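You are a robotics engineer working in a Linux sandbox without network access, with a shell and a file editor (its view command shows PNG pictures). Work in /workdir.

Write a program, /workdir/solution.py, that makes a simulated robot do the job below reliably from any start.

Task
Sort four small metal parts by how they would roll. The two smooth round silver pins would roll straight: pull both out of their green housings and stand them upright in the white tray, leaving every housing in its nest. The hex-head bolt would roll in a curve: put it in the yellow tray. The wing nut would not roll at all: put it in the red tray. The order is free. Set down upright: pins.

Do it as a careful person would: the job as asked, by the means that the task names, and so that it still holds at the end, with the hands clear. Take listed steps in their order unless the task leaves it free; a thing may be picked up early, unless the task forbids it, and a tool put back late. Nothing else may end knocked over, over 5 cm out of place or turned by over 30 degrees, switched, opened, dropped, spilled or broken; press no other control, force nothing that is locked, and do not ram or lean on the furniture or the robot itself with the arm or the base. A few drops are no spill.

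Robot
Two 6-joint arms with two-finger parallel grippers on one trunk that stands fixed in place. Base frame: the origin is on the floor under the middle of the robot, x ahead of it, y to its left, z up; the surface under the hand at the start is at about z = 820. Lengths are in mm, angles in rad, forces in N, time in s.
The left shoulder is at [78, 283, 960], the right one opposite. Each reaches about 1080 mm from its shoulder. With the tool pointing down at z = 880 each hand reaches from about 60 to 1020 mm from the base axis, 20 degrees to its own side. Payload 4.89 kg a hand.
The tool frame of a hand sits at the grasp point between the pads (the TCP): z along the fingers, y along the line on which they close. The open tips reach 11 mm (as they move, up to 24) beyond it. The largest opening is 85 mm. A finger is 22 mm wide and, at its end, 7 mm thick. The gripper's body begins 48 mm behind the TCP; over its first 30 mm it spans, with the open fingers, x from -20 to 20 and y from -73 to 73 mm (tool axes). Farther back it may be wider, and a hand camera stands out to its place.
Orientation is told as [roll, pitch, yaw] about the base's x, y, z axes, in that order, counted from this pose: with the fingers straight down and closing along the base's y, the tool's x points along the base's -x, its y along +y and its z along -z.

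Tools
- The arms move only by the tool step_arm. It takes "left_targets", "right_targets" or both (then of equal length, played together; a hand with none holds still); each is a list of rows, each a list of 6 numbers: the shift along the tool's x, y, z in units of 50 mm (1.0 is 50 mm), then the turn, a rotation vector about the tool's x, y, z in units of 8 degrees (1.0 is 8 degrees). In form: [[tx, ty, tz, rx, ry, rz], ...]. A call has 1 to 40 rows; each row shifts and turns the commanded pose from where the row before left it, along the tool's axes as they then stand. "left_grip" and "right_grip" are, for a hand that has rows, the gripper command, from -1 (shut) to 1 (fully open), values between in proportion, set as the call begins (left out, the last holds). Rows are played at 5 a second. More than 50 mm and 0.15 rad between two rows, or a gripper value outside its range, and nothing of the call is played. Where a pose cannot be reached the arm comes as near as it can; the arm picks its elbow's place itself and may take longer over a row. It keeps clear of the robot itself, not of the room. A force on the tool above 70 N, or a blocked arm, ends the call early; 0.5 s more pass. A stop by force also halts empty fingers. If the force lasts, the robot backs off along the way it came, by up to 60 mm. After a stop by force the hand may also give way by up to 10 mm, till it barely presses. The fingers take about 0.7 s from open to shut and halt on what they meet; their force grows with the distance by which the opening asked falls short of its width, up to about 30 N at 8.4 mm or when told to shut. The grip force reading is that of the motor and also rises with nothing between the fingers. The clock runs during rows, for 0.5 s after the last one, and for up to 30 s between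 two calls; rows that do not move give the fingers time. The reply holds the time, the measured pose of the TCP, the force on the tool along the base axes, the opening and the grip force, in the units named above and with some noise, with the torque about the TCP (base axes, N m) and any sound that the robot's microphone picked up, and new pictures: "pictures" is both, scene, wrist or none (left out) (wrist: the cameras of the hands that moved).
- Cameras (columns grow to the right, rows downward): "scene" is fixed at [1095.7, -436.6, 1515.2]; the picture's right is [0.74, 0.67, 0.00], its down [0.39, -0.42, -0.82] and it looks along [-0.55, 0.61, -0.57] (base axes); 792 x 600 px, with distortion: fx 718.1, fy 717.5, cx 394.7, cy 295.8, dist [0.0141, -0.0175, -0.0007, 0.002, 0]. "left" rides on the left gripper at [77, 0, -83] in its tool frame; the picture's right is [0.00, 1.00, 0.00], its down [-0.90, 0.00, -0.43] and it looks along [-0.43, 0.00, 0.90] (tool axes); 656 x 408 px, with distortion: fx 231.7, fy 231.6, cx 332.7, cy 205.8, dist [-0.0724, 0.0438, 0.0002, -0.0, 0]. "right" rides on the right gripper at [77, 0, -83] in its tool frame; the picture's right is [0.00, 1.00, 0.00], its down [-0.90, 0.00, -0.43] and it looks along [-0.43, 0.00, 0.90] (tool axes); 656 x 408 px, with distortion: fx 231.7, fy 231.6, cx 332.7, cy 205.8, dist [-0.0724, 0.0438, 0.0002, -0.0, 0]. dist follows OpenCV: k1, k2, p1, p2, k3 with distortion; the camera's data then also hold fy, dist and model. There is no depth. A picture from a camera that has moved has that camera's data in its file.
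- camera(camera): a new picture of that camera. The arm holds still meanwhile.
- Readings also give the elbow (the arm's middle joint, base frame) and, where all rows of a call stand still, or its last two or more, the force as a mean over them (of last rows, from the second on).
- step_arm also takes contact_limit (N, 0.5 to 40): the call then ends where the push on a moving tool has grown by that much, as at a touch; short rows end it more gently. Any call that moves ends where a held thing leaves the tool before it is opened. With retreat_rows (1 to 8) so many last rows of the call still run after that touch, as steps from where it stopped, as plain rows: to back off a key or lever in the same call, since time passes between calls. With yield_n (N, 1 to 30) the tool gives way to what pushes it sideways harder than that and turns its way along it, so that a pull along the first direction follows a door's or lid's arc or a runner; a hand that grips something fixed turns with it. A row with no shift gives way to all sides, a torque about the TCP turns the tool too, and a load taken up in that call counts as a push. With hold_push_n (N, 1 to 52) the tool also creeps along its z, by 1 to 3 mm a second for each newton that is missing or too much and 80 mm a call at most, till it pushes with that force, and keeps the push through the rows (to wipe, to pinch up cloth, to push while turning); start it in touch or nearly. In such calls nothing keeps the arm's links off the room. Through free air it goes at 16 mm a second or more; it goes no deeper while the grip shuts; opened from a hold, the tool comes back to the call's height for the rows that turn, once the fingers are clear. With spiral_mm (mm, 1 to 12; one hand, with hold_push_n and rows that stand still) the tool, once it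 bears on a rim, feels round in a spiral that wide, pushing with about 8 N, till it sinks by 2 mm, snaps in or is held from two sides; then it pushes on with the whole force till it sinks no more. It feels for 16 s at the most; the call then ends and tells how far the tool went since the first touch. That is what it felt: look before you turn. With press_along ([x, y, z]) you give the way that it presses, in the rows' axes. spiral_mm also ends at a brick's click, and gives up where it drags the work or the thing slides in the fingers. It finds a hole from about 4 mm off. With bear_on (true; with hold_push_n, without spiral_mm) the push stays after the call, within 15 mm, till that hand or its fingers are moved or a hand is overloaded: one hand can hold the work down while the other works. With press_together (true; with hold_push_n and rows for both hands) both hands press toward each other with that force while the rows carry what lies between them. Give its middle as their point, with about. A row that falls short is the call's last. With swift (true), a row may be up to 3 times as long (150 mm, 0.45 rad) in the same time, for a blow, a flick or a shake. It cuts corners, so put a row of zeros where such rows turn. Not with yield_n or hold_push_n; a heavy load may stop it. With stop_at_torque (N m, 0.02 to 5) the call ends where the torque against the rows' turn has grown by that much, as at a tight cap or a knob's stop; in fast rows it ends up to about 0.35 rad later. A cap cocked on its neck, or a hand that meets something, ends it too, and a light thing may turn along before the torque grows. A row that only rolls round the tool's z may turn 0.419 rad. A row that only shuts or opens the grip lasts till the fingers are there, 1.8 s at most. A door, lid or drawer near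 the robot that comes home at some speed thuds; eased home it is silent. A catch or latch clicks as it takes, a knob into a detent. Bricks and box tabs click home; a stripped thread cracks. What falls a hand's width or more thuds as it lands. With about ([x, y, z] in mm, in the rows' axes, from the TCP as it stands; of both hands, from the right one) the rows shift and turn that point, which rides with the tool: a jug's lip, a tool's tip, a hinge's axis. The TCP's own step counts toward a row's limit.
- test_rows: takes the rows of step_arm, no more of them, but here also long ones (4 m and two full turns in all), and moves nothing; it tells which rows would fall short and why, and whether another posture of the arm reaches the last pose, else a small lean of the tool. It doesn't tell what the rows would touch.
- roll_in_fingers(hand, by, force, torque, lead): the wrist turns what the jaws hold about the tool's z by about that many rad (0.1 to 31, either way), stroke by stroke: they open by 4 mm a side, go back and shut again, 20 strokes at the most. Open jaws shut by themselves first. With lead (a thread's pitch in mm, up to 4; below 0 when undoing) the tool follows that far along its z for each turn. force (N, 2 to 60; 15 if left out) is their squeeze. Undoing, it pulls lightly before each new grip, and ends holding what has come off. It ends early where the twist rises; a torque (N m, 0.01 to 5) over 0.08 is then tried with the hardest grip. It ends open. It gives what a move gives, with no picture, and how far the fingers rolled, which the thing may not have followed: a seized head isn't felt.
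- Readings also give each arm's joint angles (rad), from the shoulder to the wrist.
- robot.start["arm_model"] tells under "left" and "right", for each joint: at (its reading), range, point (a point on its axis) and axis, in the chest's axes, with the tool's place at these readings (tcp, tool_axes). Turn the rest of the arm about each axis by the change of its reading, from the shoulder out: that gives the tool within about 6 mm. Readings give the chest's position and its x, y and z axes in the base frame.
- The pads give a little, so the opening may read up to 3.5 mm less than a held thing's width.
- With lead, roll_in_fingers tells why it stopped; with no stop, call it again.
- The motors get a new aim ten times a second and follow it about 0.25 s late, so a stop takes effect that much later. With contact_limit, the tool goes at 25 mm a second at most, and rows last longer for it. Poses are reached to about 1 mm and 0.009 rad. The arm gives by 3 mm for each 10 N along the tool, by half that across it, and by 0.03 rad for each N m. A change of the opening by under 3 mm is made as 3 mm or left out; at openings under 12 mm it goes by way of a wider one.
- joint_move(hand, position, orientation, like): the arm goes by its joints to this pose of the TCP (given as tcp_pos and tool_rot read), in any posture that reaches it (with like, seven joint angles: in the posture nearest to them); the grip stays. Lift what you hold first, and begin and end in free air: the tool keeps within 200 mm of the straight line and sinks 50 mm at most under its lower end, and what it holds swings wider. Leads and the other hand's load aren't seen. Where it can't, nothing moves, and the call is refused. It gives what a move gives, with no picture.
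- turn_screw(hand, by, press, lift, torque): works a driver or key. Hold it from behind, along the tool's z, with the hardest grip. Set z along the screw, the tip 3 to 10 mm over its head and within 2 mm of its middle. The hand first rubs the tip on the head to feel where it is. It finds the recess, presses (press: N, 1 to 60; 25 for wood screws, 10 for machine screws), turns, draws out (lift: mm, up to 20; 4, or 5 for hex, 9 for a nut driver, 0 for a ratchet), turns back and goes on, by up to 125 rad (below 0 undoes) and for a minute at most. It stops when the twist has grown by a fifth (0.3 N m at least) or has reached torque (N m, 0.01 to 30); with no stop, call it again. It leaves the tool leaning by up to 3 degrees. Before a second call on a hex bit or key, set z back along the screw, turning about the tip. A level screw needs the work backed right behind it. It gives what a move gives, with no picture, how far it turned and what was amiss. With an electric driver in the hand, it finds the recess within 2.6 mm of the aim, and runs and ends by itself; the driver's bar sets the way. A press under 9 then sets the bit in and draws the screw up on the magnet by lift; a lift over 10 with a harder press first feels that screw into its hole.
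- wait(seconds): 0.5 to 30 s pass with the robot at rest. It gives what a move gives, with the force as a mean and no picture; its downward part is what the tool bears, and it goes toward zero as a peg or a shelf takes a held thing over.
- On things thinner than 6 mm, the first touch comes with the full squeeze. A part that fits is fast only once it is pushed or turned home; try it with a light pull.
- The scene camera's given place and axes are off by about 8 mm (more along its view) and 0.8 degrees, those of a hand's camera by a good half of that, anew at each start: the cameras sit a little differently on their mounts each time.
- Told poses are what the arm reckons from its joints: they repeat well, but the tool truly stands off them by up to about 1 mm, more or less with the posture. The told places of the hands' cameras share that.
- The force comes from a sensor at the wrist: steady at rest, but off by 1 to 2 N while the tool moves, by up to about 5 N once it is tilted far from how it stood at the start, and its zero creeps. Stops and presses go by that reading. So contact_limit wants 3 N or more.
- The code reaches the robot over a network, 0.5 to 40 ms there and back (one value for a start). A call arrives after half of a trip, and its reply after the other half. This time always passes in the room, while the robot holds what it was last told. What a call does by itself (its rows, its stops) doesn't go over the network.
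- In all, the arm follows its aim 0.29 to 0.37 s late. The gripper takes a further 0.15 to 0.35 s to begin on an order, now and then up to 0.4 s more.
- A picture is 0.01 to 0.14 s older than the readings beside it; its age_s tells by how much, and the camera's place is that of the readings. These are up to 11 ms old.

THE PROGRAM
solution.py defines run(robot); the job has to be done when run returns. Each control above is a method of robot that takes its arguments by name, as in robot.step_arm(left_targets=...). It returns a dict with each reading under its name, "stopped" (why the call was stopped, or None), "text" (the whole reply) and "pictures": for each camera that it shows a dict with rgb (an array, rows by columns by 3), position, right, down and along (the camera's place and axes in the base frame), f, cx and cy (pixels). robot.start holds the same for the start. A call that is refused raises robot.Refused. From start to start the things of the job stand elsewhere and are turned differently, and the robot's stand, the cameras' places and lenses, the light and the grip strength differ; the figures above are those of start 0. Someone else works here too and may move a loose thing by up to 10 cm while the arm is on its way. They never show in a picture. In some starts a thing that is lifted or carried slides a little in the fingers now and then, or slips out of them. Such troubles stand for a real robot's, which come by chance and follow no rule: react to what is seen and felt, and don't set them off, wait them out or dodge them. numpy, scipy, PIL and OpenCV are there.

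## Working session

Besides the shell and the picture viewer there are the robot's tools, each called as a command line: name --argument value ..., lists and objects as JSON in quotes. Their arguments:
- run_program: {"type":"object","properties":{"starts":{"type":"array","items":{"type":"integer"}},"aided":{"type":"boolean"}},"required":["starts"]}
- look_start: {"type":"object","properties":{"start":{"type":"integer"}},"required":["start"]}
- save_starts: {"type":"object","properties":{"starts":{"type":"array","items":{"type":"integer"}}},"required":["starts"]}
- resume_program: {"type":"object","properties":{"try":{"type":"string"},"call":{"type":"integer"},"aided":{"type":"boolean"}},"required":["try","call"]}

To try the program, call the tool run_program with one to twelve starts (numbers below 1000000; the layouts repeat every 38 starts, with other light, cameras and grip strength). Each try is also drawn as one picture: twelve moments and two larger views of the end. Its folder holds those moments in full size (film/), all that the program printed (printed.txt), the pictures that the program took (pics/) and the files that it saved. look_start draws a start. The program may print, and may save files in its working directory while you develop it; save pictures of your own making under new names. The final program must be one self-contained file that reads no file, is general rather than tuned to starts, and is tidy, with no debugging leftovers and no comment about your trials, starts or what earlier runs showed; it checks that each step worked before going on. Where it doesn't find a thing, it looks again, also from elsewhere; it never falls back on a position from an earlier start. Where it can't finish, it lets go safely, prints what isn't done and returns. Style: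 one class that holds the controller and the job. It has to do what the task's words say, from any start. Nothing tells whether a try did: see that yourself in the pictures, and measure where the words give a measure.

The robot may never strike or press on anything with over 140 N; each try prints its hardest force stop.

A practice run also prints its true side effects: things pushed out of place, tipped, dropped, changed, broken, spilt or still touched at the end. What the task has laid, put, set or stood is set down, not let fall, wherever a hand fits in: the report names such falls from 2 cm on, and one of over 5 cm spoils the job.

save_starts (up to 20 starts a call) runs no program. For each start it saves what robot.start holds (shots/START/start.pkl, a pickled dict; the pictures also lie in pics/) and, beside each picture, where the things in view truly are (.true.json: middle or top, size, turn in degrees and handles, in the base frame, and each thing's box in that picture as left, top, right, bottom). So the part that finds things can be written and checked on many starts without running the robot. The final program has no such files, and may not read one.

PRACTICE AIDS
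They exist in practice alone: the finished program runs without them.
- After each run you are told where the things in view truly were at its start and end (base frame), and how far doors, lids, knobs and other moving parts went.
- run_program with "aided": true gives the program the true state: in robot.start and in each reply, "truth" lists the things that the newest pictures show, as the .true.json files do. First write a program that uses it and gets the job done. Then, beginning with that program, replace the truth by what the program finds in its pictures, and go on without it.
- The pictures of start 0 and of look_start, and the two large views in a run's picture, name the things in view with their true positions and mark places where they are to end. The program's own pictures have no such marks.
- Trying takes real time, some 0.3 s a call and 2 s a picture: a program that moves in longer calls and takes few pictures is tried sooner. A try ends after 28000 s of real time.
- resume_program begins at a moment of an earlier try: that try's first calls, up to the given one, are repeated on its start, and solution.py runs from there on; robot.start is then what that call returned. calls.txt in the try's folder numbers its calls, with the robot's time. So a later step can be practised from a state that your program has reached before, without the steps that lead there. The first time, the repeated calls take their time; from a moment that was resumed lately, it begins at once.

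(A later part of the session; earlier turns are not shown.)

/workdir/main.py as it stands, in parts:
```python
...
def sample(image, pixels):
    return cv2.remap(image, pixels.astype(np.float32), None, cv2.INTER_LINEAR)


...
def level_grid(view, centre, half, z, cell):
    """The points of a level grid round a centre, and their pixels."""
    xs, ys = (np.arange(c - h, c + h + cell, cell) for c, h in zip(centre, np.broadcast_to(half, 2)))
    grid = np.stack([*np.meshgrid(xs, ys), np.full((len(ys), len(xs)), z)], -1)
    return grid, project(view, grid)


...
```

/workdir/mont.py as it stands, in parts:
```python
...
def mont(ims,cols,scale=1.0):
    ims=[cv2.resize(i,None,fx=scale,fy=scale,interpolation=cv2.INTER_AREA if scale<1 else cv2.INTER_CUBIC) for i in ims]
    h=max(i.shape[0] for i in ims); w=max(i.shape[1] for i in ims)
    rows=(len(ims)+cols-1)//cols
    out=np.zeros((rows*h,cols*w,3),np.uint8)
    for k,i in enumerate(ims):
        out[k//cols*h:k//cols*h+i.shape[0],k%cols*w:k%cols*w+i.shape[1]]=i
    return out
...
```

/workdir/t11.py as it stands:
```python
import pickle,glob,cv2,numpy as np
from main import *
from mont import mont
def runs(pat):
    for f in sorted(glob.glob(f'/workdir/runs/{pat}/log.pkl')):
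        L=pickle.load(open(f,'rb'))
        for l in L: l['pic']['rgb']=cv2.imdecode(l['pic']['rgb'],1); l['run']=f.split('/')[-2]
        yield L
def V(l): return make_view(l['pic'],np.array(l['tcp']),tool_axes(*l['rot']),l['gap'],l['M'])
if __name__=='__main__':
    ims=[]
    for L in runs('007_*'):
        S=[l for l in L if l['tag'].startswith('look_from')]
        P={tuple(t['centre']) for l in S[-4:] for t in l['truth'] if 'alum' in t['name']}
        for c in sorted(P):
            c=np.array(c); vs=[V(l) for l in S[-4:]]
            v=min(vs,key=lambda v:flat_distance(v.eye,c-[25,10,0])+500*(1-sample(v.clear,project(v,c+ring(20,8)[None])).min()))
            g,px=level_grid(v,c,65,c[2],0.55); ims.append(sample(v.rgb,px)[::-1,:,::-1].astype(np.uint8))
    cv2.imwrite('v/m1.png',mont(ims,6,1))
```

```bash
cd /workdir && sed -n 420,1100p main.py
```

```text
    return view


def mark_changes(view, before):
    """Give a view the map of what is not green and differs from an earlier view from that place."""
    corners = at(view.eye, FLANGE_Z) + ring(150, 4)
    warp = cv2.getPerspectiveTransform(*(project(v, corners).astype(np.float32) for v in (before, view)))
    old, known = (cv2.warpPerspective(image, warp, view.clear.shape[::-1]) for image in (before.rgb, before.clear))
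    new, old = (np.log(blur(rgb, 0.9) + 30) for rgb in (view.rgb, old))
    change = blur(np.abs(new - old - blur(new - old, 2.5)).mean(2), 1.0)
    jitter = 0.3 * blur(np.abs(old - blur(old, 2.5)).mean(2), 1.0) + 3 * np.median(change[view.clear > 0])
    view.fresh = change ** 2 / (change ** 2 + jitter ** 2) * (1 - green_share(view)) * view.clear * known


def changed_places(views, centre, half, free_space):
    """Where the views agree on a pin-sized change just above a support, the clearest first."""
    maps, grids = [], []
    for z in (838.0, 852.0, 905.0, 920.0):
        grid = level_grid(views[0], centre, half, z, 2.0)[0]
        pixels = [project(view, grid) for view in views]
        fresh = sum(sample(view.fresh, where) for view, where in zip(views, pixels))
        share = fresh / (sum(sample(view.clear, where) for view, where in zip(views, pixels)) + 0.5)
        maps.append((blur(share, 3.5) - 0.5 * blur(share, 12)) * (np.abs(free_space(grid) - 20) < 16))
        grids.append(grid)
    maps, places = np.array(maps), []
    for _ in range(8):
        best = np.unravel_index(maps.argmax(), maps.shape)
        places.append(grids[best[0]][best[1:]])
        maps[:, np.linalg.norm((grids[0] - places[-1])[..., :2], axis=-1) < 30] = 0
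    return places


def streak_directions(view):
    """Thin light or dark lines, such as the highlights along a pin, in the same form as the edges."""
    light = blur(np.log(view.rgb.mean(2) + 30), 1.0)
    xx, yy, xy = (cv2.Sobel(light, cv2.CV_32F, *order) / 4 for order in ((2, 0), (0, 2), (1, 1)))
    field = np.dstack([xx - yy, 2 * xy]) * np.sign(xx + yy)[..., None]
    return blur(field / (np.linalg.norm(field, axis=2, keepdims=True) + 0.02), 0.8) * view.clear[..., None]


def pin_support(views, centres, axes):
    """How well pins agree with the views: by outline, by what is new there and by their highlights."""
    shapes, changes = [], []
    for view in views:
        points, tangents = pin_outline(view.eye, centres, axes)
        pixels = project(view, points)
        middle = pixels.mean(1, keepdims=True)
        core, inner, outer = (middle + scale * (pixels - middle) for scale in (0.3, 0.7, 1.4))
        outline = support_along(view.edges, pixels, project(view, points + 0.3 * tangents) - pixels)
        along = np.diff(project(view, centres[:, None] + [[0], [1]] * axes[:, None]), axis=1)
        streaks = [support_along(view.streaks, where, along).clip(0) for where in (core, inner, outer)]
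        shapes.append((outline + (streaks[0] + streaks[1]) / 2 - streaks[2]).mean(1))
        if view.fresh is not None:
            changes.append((sample(view.fresh, inner) - sample(view.fresh, outer)).mean(1))
    return np.mean(shapes, 0) + 0.8 * np.mean(changes or [0.0], 0)


def fit_pin(views, guess, free_space):
    """Fit a pin at rest near a guess to the nearest views that show it; gives it and its support."""
    views = [view for view in views if sample(view.clear, project(view, guess + ring(15, 8)[None])).mean() > 0.5]
    views = sorted(views, key=lambda view: np.linalg.norm(view.eye - guess))[:4]
    views = [SimpleNamespace(**vars(view), streaks=streak_directions(view)) for view in views]
    soft = [SimpleNamespace(**{**vars(view), "edges": blur(view.edges, 1.3)}) for view in views]
    levels = (TRAY_FLOOR_Z - 1,) if guess[2] < 875 else (FLANGE_Z - 1, COLLAR_Z)

    def unrest(centres, axes):
        """How far pins sink into the room or float above it."""
        rims = pin_rims(centres, axes)
        room, height = free_space(rims), rims[..., 2] - rims[..., 2].min(-1, keepdims=True)
        return np.maximum(-room.min(-1) - 1.5, (room + height).min(-1)).clip(1) - 1

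    def support(views, centres, axes):
        propped = (np.abs(axes[:, 2]) - 0.08).clip(0, 0.15)
        return pin_support(views, centres, axes) - 0.04 * unrest(centres, axes) - propped

    def rough_fit(axis):
        start = at(guess, levels[0] - pin_rims(np.zeros(3), axis)[:, 2].min())
        return *search(lambda c: support(soft, c, axis + 0 * c), start, [24, 24, 0], [3, 3, 1], 1), axis

    def fine_fit(centre, _, axis):
        across = np.linalg.svd(axis[None])[2][1:]
        best, value = search(lambda p: support(views, p[:, :3], unit(axis + p[:, 3:] @ across)),
                             [*centre, 0, 0], [2, 2, 2, 0.1, 0.1], [2, 2, 2, 0.1, 0.1], 4)
        return make_pin(best[:3], unit(axis + best[3:] @ across)), value

    def upright_fit(level):
        top, value = fit_top(views[:2], at(guess, level + PIN_LENGTH), 28)
        centre = top - PIN_LENGTH / 2 * UP
        return make_pin(centre), 2 * value - 0.2 - 0.04 * unrest(centre, UP)

    if len(views) < 2:
        return make_pin(guess), 0.0
    tilted = [ring(np.cos(rise), count) + np.sin(rise) * UP for rise, count in ((0.35, 18), (0.75, 14), (1.1, 8))]
    rough = sorted(map(rough_fit, np.vstack([ring(1, 32)[:16], *tilted])), key=lambda fit: -fit[1])
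    return max([*map(upright_fit, levels), *(fine_fit(*fit) for fit in rough[:5])], key=lambda fit: fit[1])


# ---------------------------------------------------------------- free space and grasps

def solid_distance(*beyond):
    """Signed distance to a solid, from how far points lie beyond each of its square-set bounds."""
    beyond = np.stack(beyond)
    return np.linalg.norm(np.maximum(beyond, 0), axis=0) + np.minimum(beyond.max(0), 0)


def room_distance(points, rack, trays, pins):
    """How far points are from the table, the fixtures, the housings, the trays and some pins."""
    flat, z = seen_from(rack, points), points[..., 2]
    local = np.concatenate([flat, z[..., None]], -1)
    collars = np.linalg.norm(flat - np.clip(np.round(flat / NESTS[-1, :2]), -1, 1) * NESTS[-1, :2], axis=-1)
    distances = [z - TABLE_Z, solid_distance(collars - COLLAR_RADIUS, z - COLLAR_Z)]
    for low, high in FIXTURES:
        distances.append(solid_distance(*np.moveaxis(np.maximum(low - local, local - high), -1, 0)))
    for tray in trays:
        outside = outside_tray(tray, points)
        distances.append(solid_distance(outside + 7, z - TRAY_FLOOR_Z))
        distances.append(solid_distance(np.abs(outside + 4) - 3, z - TRAY_RIM_Z))
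    for pin in pins:
        along = (points - pin.centre) @ pin.axis
        across = np.linalg.norm(np.cross(points - pin.centre, pin.axis), axis=-1)
        distances.append(solid_distance(across - PIN_RADIUS, np.abs(along) - PIN_LENGTH / 2))
    return np.min(distances, 0)


def hand_balls(gap):
    """Balls (x, y, z, radius) in the tool's frame that stand for the fingers, body and camera."""
    reach, inner = tip_reach(gap), gap / 2
    finger = [(11, inner, reach), (11, inner + 7, reach), (11, inner + 7, reach - 8), (11, inner + 8, reach - 16),
              (12, inner + 13, reach - 26), (13, inner + 20, reach - 36), (20, inner + 30, reach - 48)]
    balls = [(x * face, y * side, z, 0) for x, y, z in finger for face in (-1, 0, 1) for side in (-1, 1)]
    balls += [(0, y, -66, 23) for y in (-50, -25, 0, 25, 50)]
    return np.array(balls + [(0, 0, z, 44) for z in (-110, -150, -200)] + [(80, 0, -95, 32)], float)


def clears_post(rack, position, axes):
    """Whether the line from the shoulder by the wrist to the hand keeps well off the camera post."""
    wrist = position - 262 * axes[:, 2]
    line = np.vstack([np.linspace(SHOULDER, wrist, 30), np.linspace(wrist, position, 8)])
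    return np.linalg.norm(seen_from(rack, line) - FIXTURES[-1, 0, :2] - 20, axis=1).min() > 205


def pin_grasps(pin):
    """Ways to take a pin, each with a cost; from those of small lean it can be stood up at once."""
    def grasp(axes, point, depth, back, lean, cost):
        tcp = point - depth * axes[:, 2]
        return SimpleNamespace(pin=pin, tcp=tcp, axes=axes, back=back, lean=lean, cost=cost,
                               width=2 * PIN_RADIUS if lean else PIN_LENGTH, offset=(pin.centre - tcp) @ axes)

    if pin.upright:
        for turn, lean in product(np.radians([0, 25, 50, 75]), np.radians([40, 20, 55])):
            axes = leaning_axes(UP, heading(HEADING + turn), lean)
            yield grasp(axes, pin.centre + 14 * UP, 15.6, UP, lean, turn + 2 * abs(lean - LEAN))
        return
    down = unit(pin.axis * pin.axis[2] - UP)
    for axis in (pin.axis, -pin.axis):
        for lean, shift in product(np.radians([40, 65, 90, 115, 130]), (14, 7, 0, -7, -14)):
            axes = leaning_axes(axis, down, lean)
            cost = abs(shift - 14) / 40 if lean < 1.2 and shift > 0 else 1 + abs(shift) / 40
            if axes[2, 2] < -0.72:
                yield grasp(axes, pin.centre + shift * axis, 18.5, UP, lean, cost)
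        for tilt, shift in product(np.radians([0, -15, 15, -30, 30]), (0, -5, 5)):
            z = down * np.cos(tilt) + np.cross(axis, down) * np.sin(tilt)
            axes = np.stack([np.cross(axis, z), axis, z], -1)
            if pin.axis[2] < 0.3:
                yield grasp(axes, pin.centre + shift * axes[:, 0], 16.5, -z, None, 1.5 + abs(shift) / 10)


def pin_places(grasp, tray):
    """Ways to stand a held pin in a tray or, failing that, to lay it there for a better grasp."""
    ways = [(tool_axes(yaw=tray[2] + side * np.pi / 2), False, 3.0) for side in (-1, 1)]
    if grasp.lean:
        ways = [(leaning_axes(-heading(tray[2]), -UP, grasp.lean), False, 3.0)]
    if grasp.lean and grasp.lean < 1.2:
        ways += [(leaning_axes(UP, heading(HEADING + turn), grasp.lean), True, turn)
                 for turn in np.radians([0, 25, 50, 75])]
    for (axes, upright, cost), along, across in product(ways, (35, -35, 0), (0, -20, 20)):
        height = PIN_LENGTH / 2 if upright else PIN_RADIUS
        centre = place(np.array([[along, across, TRAY_FLOOR_Z + height]]), tray)[0, 0]
        cost += (abs(across) - along + 100 * (along == 0)) / 200
        yield SimpleNamespace(pin=make_pin(centre, UP if upright else heading(tray[2])), axes=axes,
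                              tcp=centre - axes @ grasp.offset, cost=cost)


# ---------------------------------------------------------------- controller and job

class Sorter:
    def __init__(self, robot):
        self.robot = robot
        self.reading = robot.start
        self.mount = None
        self.gripping = False
        self.trays = {}
        self.rack = None
        self.first_survey = None
        self.stood = []
        self.other_pins = []
        self.misses = []

    # ------------------------------------------------------------ the arm

    @property
    def tcp(self):
        return np.array(self.reading["left_tcp_pos"], float)

    @property
    def axes(self):
        return tool_axes(*self.reading["left_tool_rot"])

    @property
    def gap(self):
        return self.reading["left_finger_gap"]

    def play(self, hand, position, axes, step, **options):
        """Go straight from the measured pose to a new one; tells whether nothing stopped the way."""
        start = np.array(self.reading[f"{hand}_tcp_pos"]), tool_axes(*self.reading[f"{hand}_tool_rot"])
        rows = rows_through(poses_between(start, (position, axes), step, 0.12))
        for first in range(0, len(rows), 40):
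            options[f"{hand}_targets"] = rows[first:first + 40]
            self.reading = self.robot.step_arm(**options)
            if self.reading["stopped"]:
                return False
        return True

    def move(self, position, axes=None, step=35.0, opening=None, within=2.5):
        """Move through free air, and check that the hand arrives with whatever it held."""
        axes = self.axes if axes is None else axes
        options = {} if opening is None else {"left_grip": 2 * opening / FULL_OPENING - 1}
        for _ in range(3):
            free = self.play("left", position, axes, step, **options)
            self.check_grip()
            if not free:
                raise RuntimeError(self.reading["stopped"])
            if np.linalg.norm(self.tcp - position) < within:
                return
        raise RuntimeError("the hand does not reach its place")

    def feel(self, position):
        """Move gently until something is touched; tells how far short of the position that was."""
        free = self.play("left", position, self.axes, 35.0, contact_limit=TOUCH_FORCE)
        return 0.0 if free else float(np.linalg.norm(self.tcp - position))

    def set_fingers(self, opening):
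        self.reading = self.robot.step_arm(left_targets=[[0.0] * 6], left_grip=2 * opening / FULL_OPENING - 1)

    def holds(self):
        if self.gripping and self.reading["left_gripper_force"] < 8:
            self.reading = self.robot.wait(seconds=1.0)
        return self.gripping and self.gap > 2 and self.reading["left_gripper_force"] >= 8

    def check_grip(self):
        if self.gripping and not self.holds():
            raise RuntimeError("the fingers are empty")

    def grip(self):
        self.set_fingers(0.0)
        self.gripping = True
        self.check_grip()

    def release(self):
        width = self.gap
        self.gripping = False
        self.set_fingers(min(width + 20, FULL_OPENING))
        if self.gap < min(width + 10, FULL_OPENING - 5):
            raise RuntimeError("the fingers do not open")

    def set_down(self, z):
        """Lower the held thing until it is borne, which should be with the TCP near z, and let go."""
        for _ in range(2):
            short = self.feel(at(self.tcp, z - 12))
            self.check_grip()
            if 0 < short < 24:
                return self.release()
        raise RuntimeError("there is no support at the height expected")

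    def withdraw(self):
        """Set down whatever is still held right where the hand is, and rise clear of everything."""
        if self.holds():
            self.feel(at(self.tcp, TABLE_Z + 15))
            self.release()
        self.gripping = False
        self.move(at(self.tcp, max(self.tcp[2], CLEAR_Z)), within=30.0)

    def can_follow(self, *stops):
        """Whether the arm can go through these poses in turn, clear of the camera post."""
        poses = [(self.tcp, self.axes)]
        for stop in stops:
            poses += poses_between(poses[-1], stop, 100.0, 0.35)[1:]
        return (all(abs(tool_angles(axes)[2]) < 2.9 and clears_post(self.rack, position, axes)
                    for position, axes in poses)
                and "fall short" not in self.robot.test_rows(left_targets=rows_through(poses))["text"])

    # ------------------------------------------------------------ looking

    def look(self):
        picture = self.robot.camera(camera="left")["pictures"]["left"]
        return make_view(picture, self.tcp, self.axes, self.gap, np.zeros(4) if self.mount is None else self.mount)
< truncated lines 297-303 >
...  return self.look()

    def prepare(self):
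        """Park the right hand, and measure how the left camera sits on its mount."""
        if not self.play("right", np.array([350.0, -450.0, 1200.0]), tool_axes(), 35.0):
            raise RuntimeError("the right hand cannot be parked")
        fits = []
        for y in (80, -60, 200):
            fits.append(fit_mount(self.look_from(np.array([320.0, y, 1000.0]), tool_axes(pitch=0.44))))
            if fits[-1][1] > 0.4:
                break
        self.mount = max(fits, key=lambda fit: fit[1])[0]

    def find_trays(self):
        found = {}
        for x, y in ((560, 30), (470, 130), (580, -100), (450, -100), (560, 130)):
            view = self.look_from(np.array([x, y, 1120.0]), tool_axes())
            for colour in TRAY_COLOURS:
                pose = found[colour] if colour in found else find_tray(view, colour)
                if pose is not None:
                    found[colour] = pose
            self.trays.update(found)
            if len(found) == len(TRAY_COLOURS):
                return
        raise LookupError("a tray was not found")

    def check_tray(self, colour):
        """See from close by that a tray still stands where it did, or else find it anew."""
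        if fit_tray(self.look(), colour, self.trays[colour], hidden=0.6)[1] < 0.5:
            self.find_trays()

    def tray_row(self):
        return np.median(list(self.trays.values()), 0)

    def tray_under(self, point):
        return next((colour for colour, tray in self.trays.items() if outside_tray(tray, point) < 0), None)

    def spot_part(self, name, view, half=160):
        """The part's flat pose if the view shows it in a tray or on the open table before them."""
        shortest, longest = PARTS[name].lengths
        front = self.tray_row()[0] - TRAY_HALF[0]
        poses = [pose for pose, length in find_islands(view, self.trays.values(), half)
                 if shortest < length < longest and (pose[0] < front or self.tray_under(pose))]
        return min(poses, key=lambda pose: flat_distance(pose, view.tcp), default=None)

    def look_into(self, colour):
        return self.look_from(at(self.trays[colour], 970) + [30, 0, 0], tool_axes())

    # ------------------------------------------------------------ bolt and wing nut

    def find_part(self, name):
        """Look over the table and into the trays; gives the part's pose, confirmed from close by."""
        places = [(470, 50, 1080), (430, 270, 1000), (430, -170, 1000), (430, 50, 1000)]
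        places += [(tray[0] + 50, tray[1], 1000) for tray in self.trays.values()]
        places += [(330, y, 950) for y in (-250, -50, 150, 350)]
        for position in places:
            view = self.look_from(np.array(position, float), tool_axes(pitch=0.26 * (position[0] < 500)))
            pose = self.spot_part(name, view, (300, 450))
            if pose is not None:
                pose = self.spot_part(name, self.look_from(at(pose, 940), tool_axes()))
            if pose is not None:
                return pose
        raise LookupError(f"the {name} was not found")

    def hover_over(self, name, pose):
        """Come down over a part, following it until it is seen to lie still below the fingers."""
        for _ in range(5):
            self.move(at(pose, 930), tool_axes(yaw=pose[2]), opening=40.0)
            if self.feel(at(pose, 890)):
                raise RuntimeError("something is in the way")
            seen = self.spot_part(name, self.look())
            if seen is None:
                seen = self.spot_part(name, self.look_from(at(pose, 960), tool_axes()))
            elif flat_distance(seen, pose) < 8 and abs(np.sin(seen[2] - pose[2])) < 0.2:
                return seen
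            if seen is None:
                break
            pose = seen
        raise RuntimeError("it is no longer where it was")

    def sort_part(self, name):
        colour = PARTS[name].tray
        pose = self.hover_over(name, self.find_part(name))
        yaw = self.reading["left_tool_rot"][2]
        self.move(at(pose, 885), tool_axes(yaw=yaw + np.arctan(np.tan(pose[2] - yaw))))
        floor = TRAY_FLOOR_Z if self.tray_under(pose) else TABLE_Z
        if self.feel(at(pose, floor + 26)) > 4:
            raise RuntimeError("a finger landed on something")
        self.grip()
        self.move(at(pose, TRAY_RIM_Z + 33), step=20.0)
        self.move(at(self.trays[colour], TRAY_RIM_Z + 33), tool_axes(yaw=self.trays[colour][2]), 25.0)
        self.check_tray(colour)
        self.move(at(self.trays[colour], self.tcp[2]), tool_axes(yaw=self.trays[colour][2]), 25.0)
        self.move(at(self.tcp, TRAY_RIM_Z + 30), step=25.0)
        self.set_down(TRAY_FLOOR_Z + 26)
        if not self.is_sorted(name):
            raise RuntimeError("it is not in its tray")

    def is_sorted(self, name):
        pose = self.spot_part(name, self.look_into(PARTS[name].tray))
        return pose is not None and self.tray_under(pose) == PARTS[name].tray

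    # ------------------------------------------------------------ pins

    def find_rack(self):
        for shift in ((100, 40), (100, -60), (160, 0), (40, 0)):
            self.move(at(self.tray_row(), 1030) - [60, 0, 0], leaning_axes())
            self.rack = find_rack(self.look_from(at(self.tray_row()[:2] + shift, 1050), leaning_axes()))
            if self.rack is not None:
                return
        raise LookupError("the green housings were not found")

    def free_space(self, points):
        return room_distance(points, self.rack, self.trays.values(), self.stood + self.other_pins)

    def clearance(self, balls, poses):
        """The least distance from the room of balls that ride with the tool through some poses."""
        centres = np.array([position + balls[:, :3] @ axes.T for position, axes in poses])
        return float((self.free_space(centres) - balls[:, 3]).min())

    def look_down(self, position):
        """A picture from the leaning hand, whose camera then looks almost straight down."""
        return hide_rims(self.look_from(position, leaning_axes()), self.trays.values())

    def check_stood(self):
        """Look at each pin that was stood, and keep in mind only those that still stand in the tray."""
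        pins, self.stood = self.stood, []
        for pin in pins:
            for shift in ((-10, -5, 0), (-30, -45, 0)):
                view = self.look_from(at(pin.centre, 950) + shift, leaning_axes())
                top, support = fit_top([view], pin.centre + PIN_LENGTH / 2 * UP, 12)
                if support > 0.52 and self.tray_under(top) == "white":
                    self.stood.append(make_pin(top - PIN_LENGTH / 2 * UP))
                    break

    def find_loose_pins(self):
        """Add the pins that lie or stand outside the housings, each confirmed by two closer looks."""
        self.find_trays()
        self.check_stood()
        views = self.survey(SURVEY)
        for view, before in zip(views, self.first_survey):
            mark_changes(view, before)
        places = changed_places(views, self.rack[:2] - [190, 0], (400, 300), self.free_space)
        fits = sorted((fit_pin(views, guess, self.free_space) for guess in places), key=lambda fit: -fit[1])
        for pin, support in fits:
            known = self.stood + self.other_pins
            spots = [at(pin.centre, 965) + shift for shift in ((-20, -5, 0), (-50, -70, 0))]
            if (len(known) < PIN_COUNT and support > 0.4
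                    and all(flat_distance(pin.centre, other.centre) > 20 for other in known)
                    and all(clears_post(self.rack, spot, leaning_axes()) for spot in spots)):
                pin, support = fit_pin([*map(self.look_down, spots), *views], pin.centre, self.free_space)
                if support > 0.8:
                    self.other_pins.append(pin)

    def survey(self, shifts):
        return [self.look_down(at(self.rack[:2] + shift, 1030)) for shift in shifts]

    def find_pins(self):
        """The pins that have not been stood in the white tray yet."""
        views = self.survey(SURVEY[:2] if self.first_survey else SURVEY)
        self.first_survey = self.first_survey or views
        fits = [fit_top(views[:2], at(nest, NEST_Z + PIN_LENGTH), 5) for nest in place(NESTS, self.rack)[0]]
        self.other_pins = [make_pin(top - PIN_LENGTH / 2 * UP) for top, support in fits if support > 0.5]
        if len(self.stood) + len(self.other_pins) < PIN_COUNT:
            self.find_loose_pins()
        if not self.other_pins:
            raise LookupError("a pin was not found")
        return self.other_pins

    def choose_grasp(self, pins):
        """The grasp within reach that leaves the fingers most room and has not failed before."""
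        self.move(at(self.trays["white"], CLEAR_Z), within=20.0)
        ranked = []
        for pin in pins:
            self.other_pins = [other for other in pins if other is not pin]
            for grasp, play in product(pin_grasps(pin), (12.0, 7.0, 4.0)):
                way = [(grasp.tcp + 5 * UP + far * grasp.back, grasp.axes) for far in range(0, 61, 12)]
                closing = np.vstack([hand_balls(grasp.width + gap) for gap in np.arange(0, 2 * play, 6)])
                room = min(self.clearance(hand_balls(grasp.width + 2 * play), way),
                           self.clearance(closing, way[:1]), play)
                misses = sum(np.linalg.norm(grasp.tcp - tcp) < 5 and grasp.axes[:, 1] @ across > 0.95
                             for tcp, across in self.misses)
                merit = min(room, 5) + room / 50 - grasp.cost - 3 * misses - pin.centre[0] / 1000
                if room > -1.5:
                    ranked.append((merit, grasp, grasp.width + 2 * play))
        for _, grasp, opening in sorted(ranked, key=lambda entry: -entry[0]):
            hover = grasp.tcp + 55 * grasp.back
            if self.can_follow(*((position, grasp.axes) for position in
                                 (self.tcp, at(hover, max(hover[2], CLEAR_Z)), hover, grasp.tcp))):
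                self.other_pins = [other for other in pins if other is not grasp.pin]
                return grasp, opening
        raise LookupError("the fingers cannot get at a pin")

    def take_pin(self, grasp, opening):
        hover, target = grasp.tcp + 55 * grasp.back, grasp.tcp
        self.move(self.tcp, grasp.axes, opening=opening)
        self.move(at(hover, max(hover[2], CLEAR_Z)), grasp.axes)
        self.move(hover, grasp.axes)
        if grasp.pin.upright:
            expected = grasp.pin.centre + PIN_LENGTH / 2 * UP
            top, support = fit_top([self.look()], expected, 8)
            if support < 0.45:
                raise RuntimeError("the pin is no longer where it was")
            target = target + top - expected
            self.move(target + 25 * UP, grasp.axes)
        self.misses.append((target, grasp.axes[:, 1]))
        short = self.feel(target)
        if short > 5:
            self.move(hover, step=10.0)
            raise RuntimeError("a finger landed on something")
        if short:
            self.move(self.tcp + 2 * grasp.back)
        self.grip()
        if not -4 < self.gap - grasp.width < 1.5:
            self.gripping = False
            self.set_fingers(opening)
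            self.move(hover, step=10.0)
            raise RuntimeError("the fingers did not close on the pin alone")
        self.misses.pop()
        self.move(self.tcp + 32 * grasp.back, step=10.0)

    def carry(self, load, position, axes):
        """Carry a load to above a position, no higher than it takes to clear everything."""
        way = poses_between((self.tcp, self.axes), (at(position, self.tcp[2]), axes), 15.0, 0.2)
        balls = np.vstack([hand_balls(self.gap), load])
        rise = next((rise for rise in range(0, 100, 5)
                     if self.clearance(balls, [(point + rise * UP, turn) for point, turn in way]) > 10), 100)
        if rise:
            self.move(self.tcp + rise * UP, step=20.0)
        self.move(at(position, self.tcp[2]), axes, 25.0)

    def put_pin(self, grasp):
        """Bring the held pin to the freest place in the white tray and set it down there."""
        rims = pin_rims(grasp.offset, grasp.pin.axis @ grasp.axes)
        load = np.c_[rims, np.zeros(len(rims))]
        balls = np.vstack([hand_balls(grasp.width + 20), load])

        def best_place():
            return max(pin_places(grasp, self.trays["white"]), key=lambda spot: min(
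                self.clearance(balls, [(spot.tcp + 8 * UP, spot.axes)]), 7.5) - spot.cost)

        self.carry(load, best_place().tcp, self.axes)
        self.check_tray("white")
        spot = best_place()
        self.carry(load, spot.tcp, spot.axes)
        self.move(spot.tcp + 18 * UP, spot.axes, 20.0)
        self.set_down(spot.tcp[2])
        self.move(self.tcp + 60 * UP, step=20.0)
        if spot.pin.upright:
            self.stood.append(spot.pin)

    def stand_pins(self):
        if self.rack is None:
            self.find_rack()
        for _ in range(3 * PIN_COUNT):
            if len(self.stood) == PIN_COUNT:
                return
            grasp, opening = self.choose_grasp(self.find_pins())
            self.take_pin(grasp, opening)
            self.put_pin(grasp)
            self.check_stood()

    # ------------------------------------------------------------ the job

    def attempt(self, name):
        """Work on a part or on the pins until that has succeeded, withdrawing after each failure."""
        for _ in range(ATTEMPTS):
            try:
                return self.sort_part(name) if name in PARTS else self.stand_pins()
            except (RuntimeError, self.robot.Refused) as trouble:
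                print(f"{name}: {trouble}")
                self.withdraw()
            except LookupError as missing:
                return print(missing)

    def inspect(self):
        """Look into the three trays; gives the names of the things that are not where they belong."""
        undone = [name for name in PARTS if not self.is_sorted(name)]
        self.check_stood()
        return undone + ["pins"] * (len(self.stood) < PIN_COUNT)

    def run(self):
        undone = [*PARTS, "pins"]
        for _ in range(ROUNDS):
            try:
                if self.mount is None:
                    self.prepare()
                self.find_trays()
                for name in undone:
                    self.attempt(name)
                undone = self.inspect()
            except (RuntimeError, LookupError, self.robot.Refused) as trouble:
                print(trouble)
            try:
                self.withdraw()
            except (RuntimeError, self.robot.Refused) as trouble:
                print(f"the hand is not clear: {trouble}")
            if not undone:
                return print("done")
        print("not done:", ", ".join(undone))


def run(robot):
    Sorter(robot).run()
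```

```bash
cd /workdir && cat tail.py; echo ------; cat job_drop.py; echo ------; cat job_lane.py; echo ------; cat show.py; ls tries 2>/dev/null | tail -30
```

```text
# ======== dev only
import pickle as _pk, time as _tm, sys as _sys
_LOG=open('log.txt','w'); _V=[]
np.set_printoptions(precision=1,suppress=True,linewidth=200)
def log(*a): _LOG.write(' '.join(str(x) for x in a)+'\n'); _LOG.flush()
def _wrap(name,show):
    f=globals()[name]
    def g(*a,**k):
        r=f(*a,**k)
        if _sys._getframe(1).f_code.co_name!='find_tray': log('   ',name,show(a,r))
        return r
    globals()[name]=g
_wrap('fit_mount',lambda a,r:(r[0],round(r[1],2)))
_wrap('fit_tray',lambda a,r:(a[1],r[0],round(r[1],2)))
_wrap('find_tray',lambda a,r:(a[1],r))
_wrap('find_islands',lambda a,r:[(p[:2],round(np.degrees(p[2])),round(l)) for p,l in r])
_wrap('find_rack',lambda a,r:r)
_wrap('fit_top',lambda a,r:(r[0],round(r[1],2)))
_wrap('fit_pin',lambda a,r:(a[1],'->',r[0].centre,(r[0].axis*100).round(),round(float(r[1]),2)))
class Dev(Sorter):
    def look(self):
        r=self.robot.camera(camera='left'); pic=r['pictures']['left']
        M=np.zeros(4) if self.mount is None else self.mount
        who='/'.join(_sys._getframe(k).f_code.co_name for k in (4,3,2))
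        _V.append(dict(tag=who,pic=dict(pic,rgb=cv2.imencode('.png',np.ascontiguousarray(pic['rgb']))[1]),tcp=self.tcp,rot=self.reading['left_tool_rot'],gap=self.gap,M=M,truth=r.get('truth'),trays=dict(self.trays),rack=self.rack))
        self.truth=r.get('truth') or []
        log('LOOK',len(_V)-1,who,[(t['name'][-4:],t['centre'],t['yaw'],t['tilt']) for t in self.truth if t['name'] in('bolt','wing nut','short aluminium pin')])
        return make_view(pic,self.tcp,self.axes,self.gap,M)
    def play(self,hand,position,axes,step,**o):
        r=super().play(hand,position,axes,step,**o); l=self.reading
        log('t%.0f'%l['time_s'],_sys._getframe(1).f_code.co_name,position,np.degrees(tool_angles(axes)).round(),'err',np.array(l[hand+'_tcp_pos'])-position,'F',l[hand+'_wrist_force'],'gap',self.gap,l['left_gripper_force'],(l['stopped'] or '')[:90])
        return r
    def take_pin(self,g,o):
        log('GRASP',g.pin.centre,(g.pin.axis*100).round(),'lean',g.lean and round(np.degrees(g.lean)),'rot',np.degrees(tool_angles(g.axes)).round(),'off',g.offset,'open',o,'cost',round(g.cost,2))
        return super().take_pin(g,o)
def run(robot):
    d=Dev(robot)
    try: JOB(d)
    finally: _pk.dump(_V,open('log.pkl','wb'))
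def JOB(d): d.run()
------
FR=(0.0,0.75)
def JOB(d):
    rng=np.random.default_rng(int(d.tcp[0]*10)); put=d.put_pin; left=[2]
    def put_pin(g):
        if left[0] and g.pin.upright and abs(g.pin.centre[2]-911)<1:
            left[0]-=1
            a=d.tcp; b=at(d.trays['white'],a[2])+[21,-4,0]; f=rng.uniform(*FR)
            d.move(a+(b-a)*f,step=25.); d.gripping=False
            d.play('left',d.tcp+unit(b-a)*70,tool_axes(rng.normal(0,.05),*tool_angles(d.axes)[1:]),25.,left_grip=-0.25)
            log('DROP',round(f,2)); raise RuntimeError('forced')
        return put(g)
    d.put_pin=put_pin
    d.prepare(); d.find_trays(); d.attempt('pins'); d.withdraw(); log('END',[p.centre for p in d.stood])
------
def JOB(d):
    d.mount=np.zeros(4); A=leaning_axes(); off=14*UP-15.6*A[:,2]
    d.play('right',np.array([350.,-450,1200]),tool_axes(),35.)
    d.look_from(np.array([560.,100,1050]),A); d.look_from(np.array([780.,60,1030]),A)
    P=lambda:[t for t in d.truth if 'alum' in t['name']]
    h=min(P(),key=lambda t:t['centre'][0])['centre']; rack=np.array([h[0],h[1]-80,0.])
    for n in range(22):
        d.look_from(at(rack,1000)+[-40,0,0],A)
        up=[t for t in P() if t['tilt']<8 and t['centre'][2]>900]
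        log('X state',[(list(np.array(t['centre'])-rack),t['yaw'],t['tilt']) for t in P()])
        if not up: break
        c=np.array(min(up,key=lambda t:t['centre'][0])['centre']); housed=c[2]<912
        lane=rack[0]+(50 if c[0]-rack[0]>25 else -50); y=rack[1]+(-80 if c[1]>rack[1] else 80)
        try:
            d.move(c+off+50*UP,A,opening=44.); d.feel(c+off); d.grip(); t0=d.reading['time_s']
            way=[(at(c,955 if housed else 943),10.)]+[(np.array([lane,c[1],955]),10.)]*int(housed)+[(np.array([lane,y,943]),10. if n%2 else 20.)]
            for p,s in way: d.move(p+off,A,s)
            d.move(at(d.tcp,915+off[2]+26)); short=d.feel(at(d.tcp,914+off[2]-12)); d.check_grip(); d.release(); log('X ok slide',round(short-12))
        except RuntimeError as e:
            log('X slip',e,'from',c-rack,'to',p-rack,'step',s,'stop',d.tcp-off-rack,'t',round(d.reading['time_s']-t0,1))
        d.withdraw()
------
import sys,glob,re
for f in sorted(glob.glob(f'/workdir/runs/{sys.argv[1]}/log.txt')):
    print('==',f.split('/')[-2]); last=None; L=open(f).read().split('\n')
    for i,l in enumerate(L):
        if l.startswith('LOOK'):
            m=re.findall(r"\(' pin', (.*?\]), (.*?), (.*?)\)",l)
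            if m: last=' '.join('%s y%s t%s'%(a.replace('.0','').replace(' ',''),b[:-2],c) for a,b,c in m)
        if l.startswith('    fit_pin') and any(x.startswith('LOOK') and 'survey' not in x and 'loose' in x for x in L[i-3:i]): print('  close',re.sub(r'\s+|array','',l.split('->')[1]))
        if l.startswith('GRASP'): print(' ',re.sub(r'\s+',' ',l),'| T',last)
        if l.startswith(('DROP','END')): print(' ',l)
    print('  printed:',open(f.replace('log.txt','printed.txt')).read().strip().replace('\n',' / ')[-400:])
```

```bash
cd /workdir && ls runs | tail -30; sed -n 712,725p main.py; cat t16.py | head -40; cat mont.py
```

```text
005_start22
005_start3
005_start5
005_start7
005_start9
006_start1
006_start15
006_start18
006_start30
007_start40
007_start41
007_start42
007_start44
007_start46
007_start51
007_start53
007_start56
008_start40
009_start40
009_start42
009_start46
009_start53
010_start41
010_start44
010_start46
010_start53
011_start46
012_start41
012_start42
012_start56

    def look(self):
        picture = self.robot.camera(camera="left")["pictures"]["left"]
        return make_view(picture, self.tcp, self.axes, self.gap, np.zeros(4) if self.mount is None else self.mount)

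    def look_from(self, position, axes):
        """Rise first, go over, and take a picture with the fingers wide open."""
        if self.tcp[2] < min(position[2], CLEAR_Z) - 10:
            self.move(at(self.tcp, min(position[2], CLEAR_Z)), within=20.0)
        self.move(position, axes, opening=None if self.gripping else FULL_OPENING, within=150.0)
        return self.look()

    def prepare(self):
        """Park the right hand, and measure how the left camera sits on its mount."""
from t11 import *
def tpin(t):
    y,ti=np.radians(t['yaw']-90),np.radians(t['tilt']); return make_pin(np.array(t['centre']),np.array([np.cos(y)*np.sin(ti),np.sin(y)*np.sin(ti),np.cos(ti)]))
def crop(v,c,pins=(),h=45,k=4):
    p=project(v,np.array(c,float)); M=np.array([[k,0,k*(h-p[0])],[0,k,k*(h-p[1])]])
    im=cv2.warpAffine(v.rgb[...,::-1].astype(np.uint8),M,(2*h*k,2*h*k),flags=cv2.INTER_CUBIC)
    for pin,col in pins:
        for q in project(v,pin_outline(v.eye,pin.centre[None],pin.axis[None])[0][0]): cv2.circle(im,tuple(int(x) for x in M@[*q,1]),1,col,-1)
    return im
if __name__=='__main__':
    ims=[]
    for pat,c in(('009_start46',(664,36,836)),('009_start53',(515,-14,836)),('009_start40',(626,54,836))):
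      for L in runs(pat):
        S=[l for l in L if abs(l['tcp'][2]-970)<2 and l['rot'][1]>.5 and flat_distance(l['tcp'],np.array(c)-70*heading(HEADING))<100]
        S=[l for l in S if any(np.linalg.norm(np.array(t.get('centre',[0,0,0]))-c)<3 for t in l['truth'])][:2]+[l for l in L if abs(l['tcp'][2]-1030)<2 and l['tcp'][0]<600 and any(np.linalg.norm(np.array(t.get('centre',[0,0,0]))-c)<3 for t in l['truth'])][1:4:2]
        for l in S:
            t=[t for t in l['truth'] if 'alum' in t['name'] and np.linalg.norm(np.array(t['centre'])-c)<3][0]
            ims.append(crop(V(l),c,[(tpin(t),(0,0,255))]))
    cv2.imwrite('v/m1.png',mont(ims,4,1))
import sys,cv2,numpy as np
def mont(ims,cols,scale=1.0):
    ims=[cv2.resize(i,None,fx=scale,fy=scale,interpolation=cv2.INTER_AREA if scale<1 else cv2.INTER_CUBIC) for i in ims]
    h=max(i.shape[0] for i in ims); w=max(i.shape[1] for i in ims)
    rows=(len(ims)+cols-1)//cols
    out=np.zeros((rows*h,cols*w,3),np.uint8)
    for k,i in enumerate(ims):
        out[k//cols*h:k//cols*h+i.shape[0],k%cols*w:k%cols*w+i.shape[1]]=i
    return out
if __name__=='__main__':
    out,cols,scale=sys.argv[1],int(sys.argv[2]),float(sys.argv[3])
    cv2.imwrite(out,mont([cv2.imread(f) for f in sys.argv[4:]],cols,scale))
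```

View /workdir/start0/pics/000_scene.png

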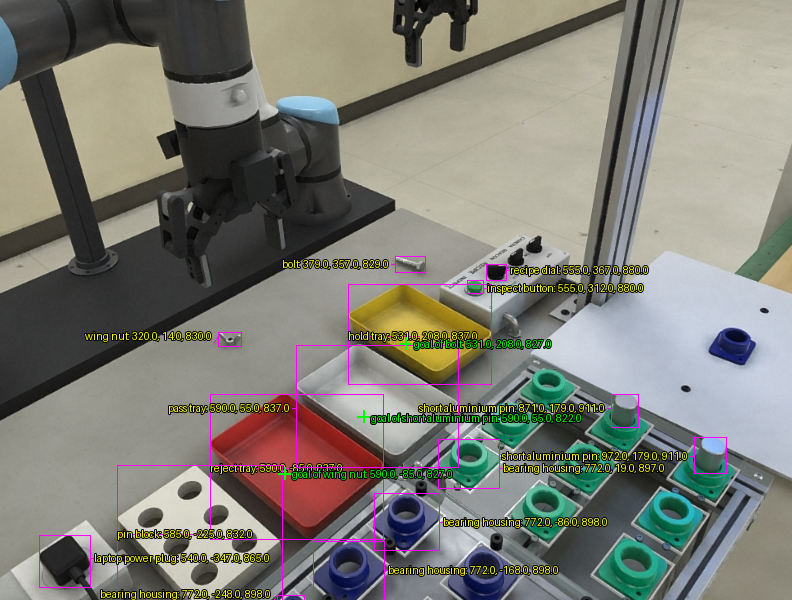

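```bash
cd /workdir && cat t11.py | head -30; cat > t22.py <<'E'
from t16 import *
for L in runs('010_start44'):
    S=[l for l in L if 'survey' in l['tag']][:2]
    ims=[]
    for l in S:
        v=V(l); rack=l['rack']
        g,p=level_grid(v,rack[:2]+[-40,0],(200,150),891.,0.5)
        ims.append(sample(v.rgb,p)[::-1,:,::-1].astype(np.uint8))
    cv2.imwrite('v/m1.png',mont(ims,2,0.9))
E
python3 t22.py
```

```text
import pickle,glob,cv2,numpy as np
from main import *
from mont import mont
def runs(pat):
    for f in sorted(glob.glob(f'/workdir/runs/{pat}/log.pkl')):
        L=pickle.load(open(f,'rb'))
        for l in L: l['pic']['rgb']=cv2.imdecode(l['pic']['rgb'],1); l['run']=f.split('/')[-2]
        yield L
def V(l): return make_view(l['pic'],np.array(l['tcp']),tool_axes(*l['rot']),l['gap'],l['M'])
if __name__=='__main__':
    ims=[]
    for L in runs('007_*'):
        S=[l for l in L if l['tag'].startswith('look_from')]
        P={tuple(t['centre']) for l in S[-4:] for t in l['truth'] if 'alum' in t['name']}
        for c in sorted(P):
            c=np.array(c); vs=[V(l) for l in S[-4:]]
            v=min(vs,key=lambda v:flat_distance(v.eye,c-[25,10,0])+500*(1-sample(v.clear,project(v,c+ring(20,8)[None])).min()))
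            g,px=level_grid(v,c,65,c[2],0.55); ims.append(sample(v.rgb,px)[::-1,:,::-1].astype(np.uint8))
    cv2.imwrite('v/m1.png',mont(ims,6,1))
```

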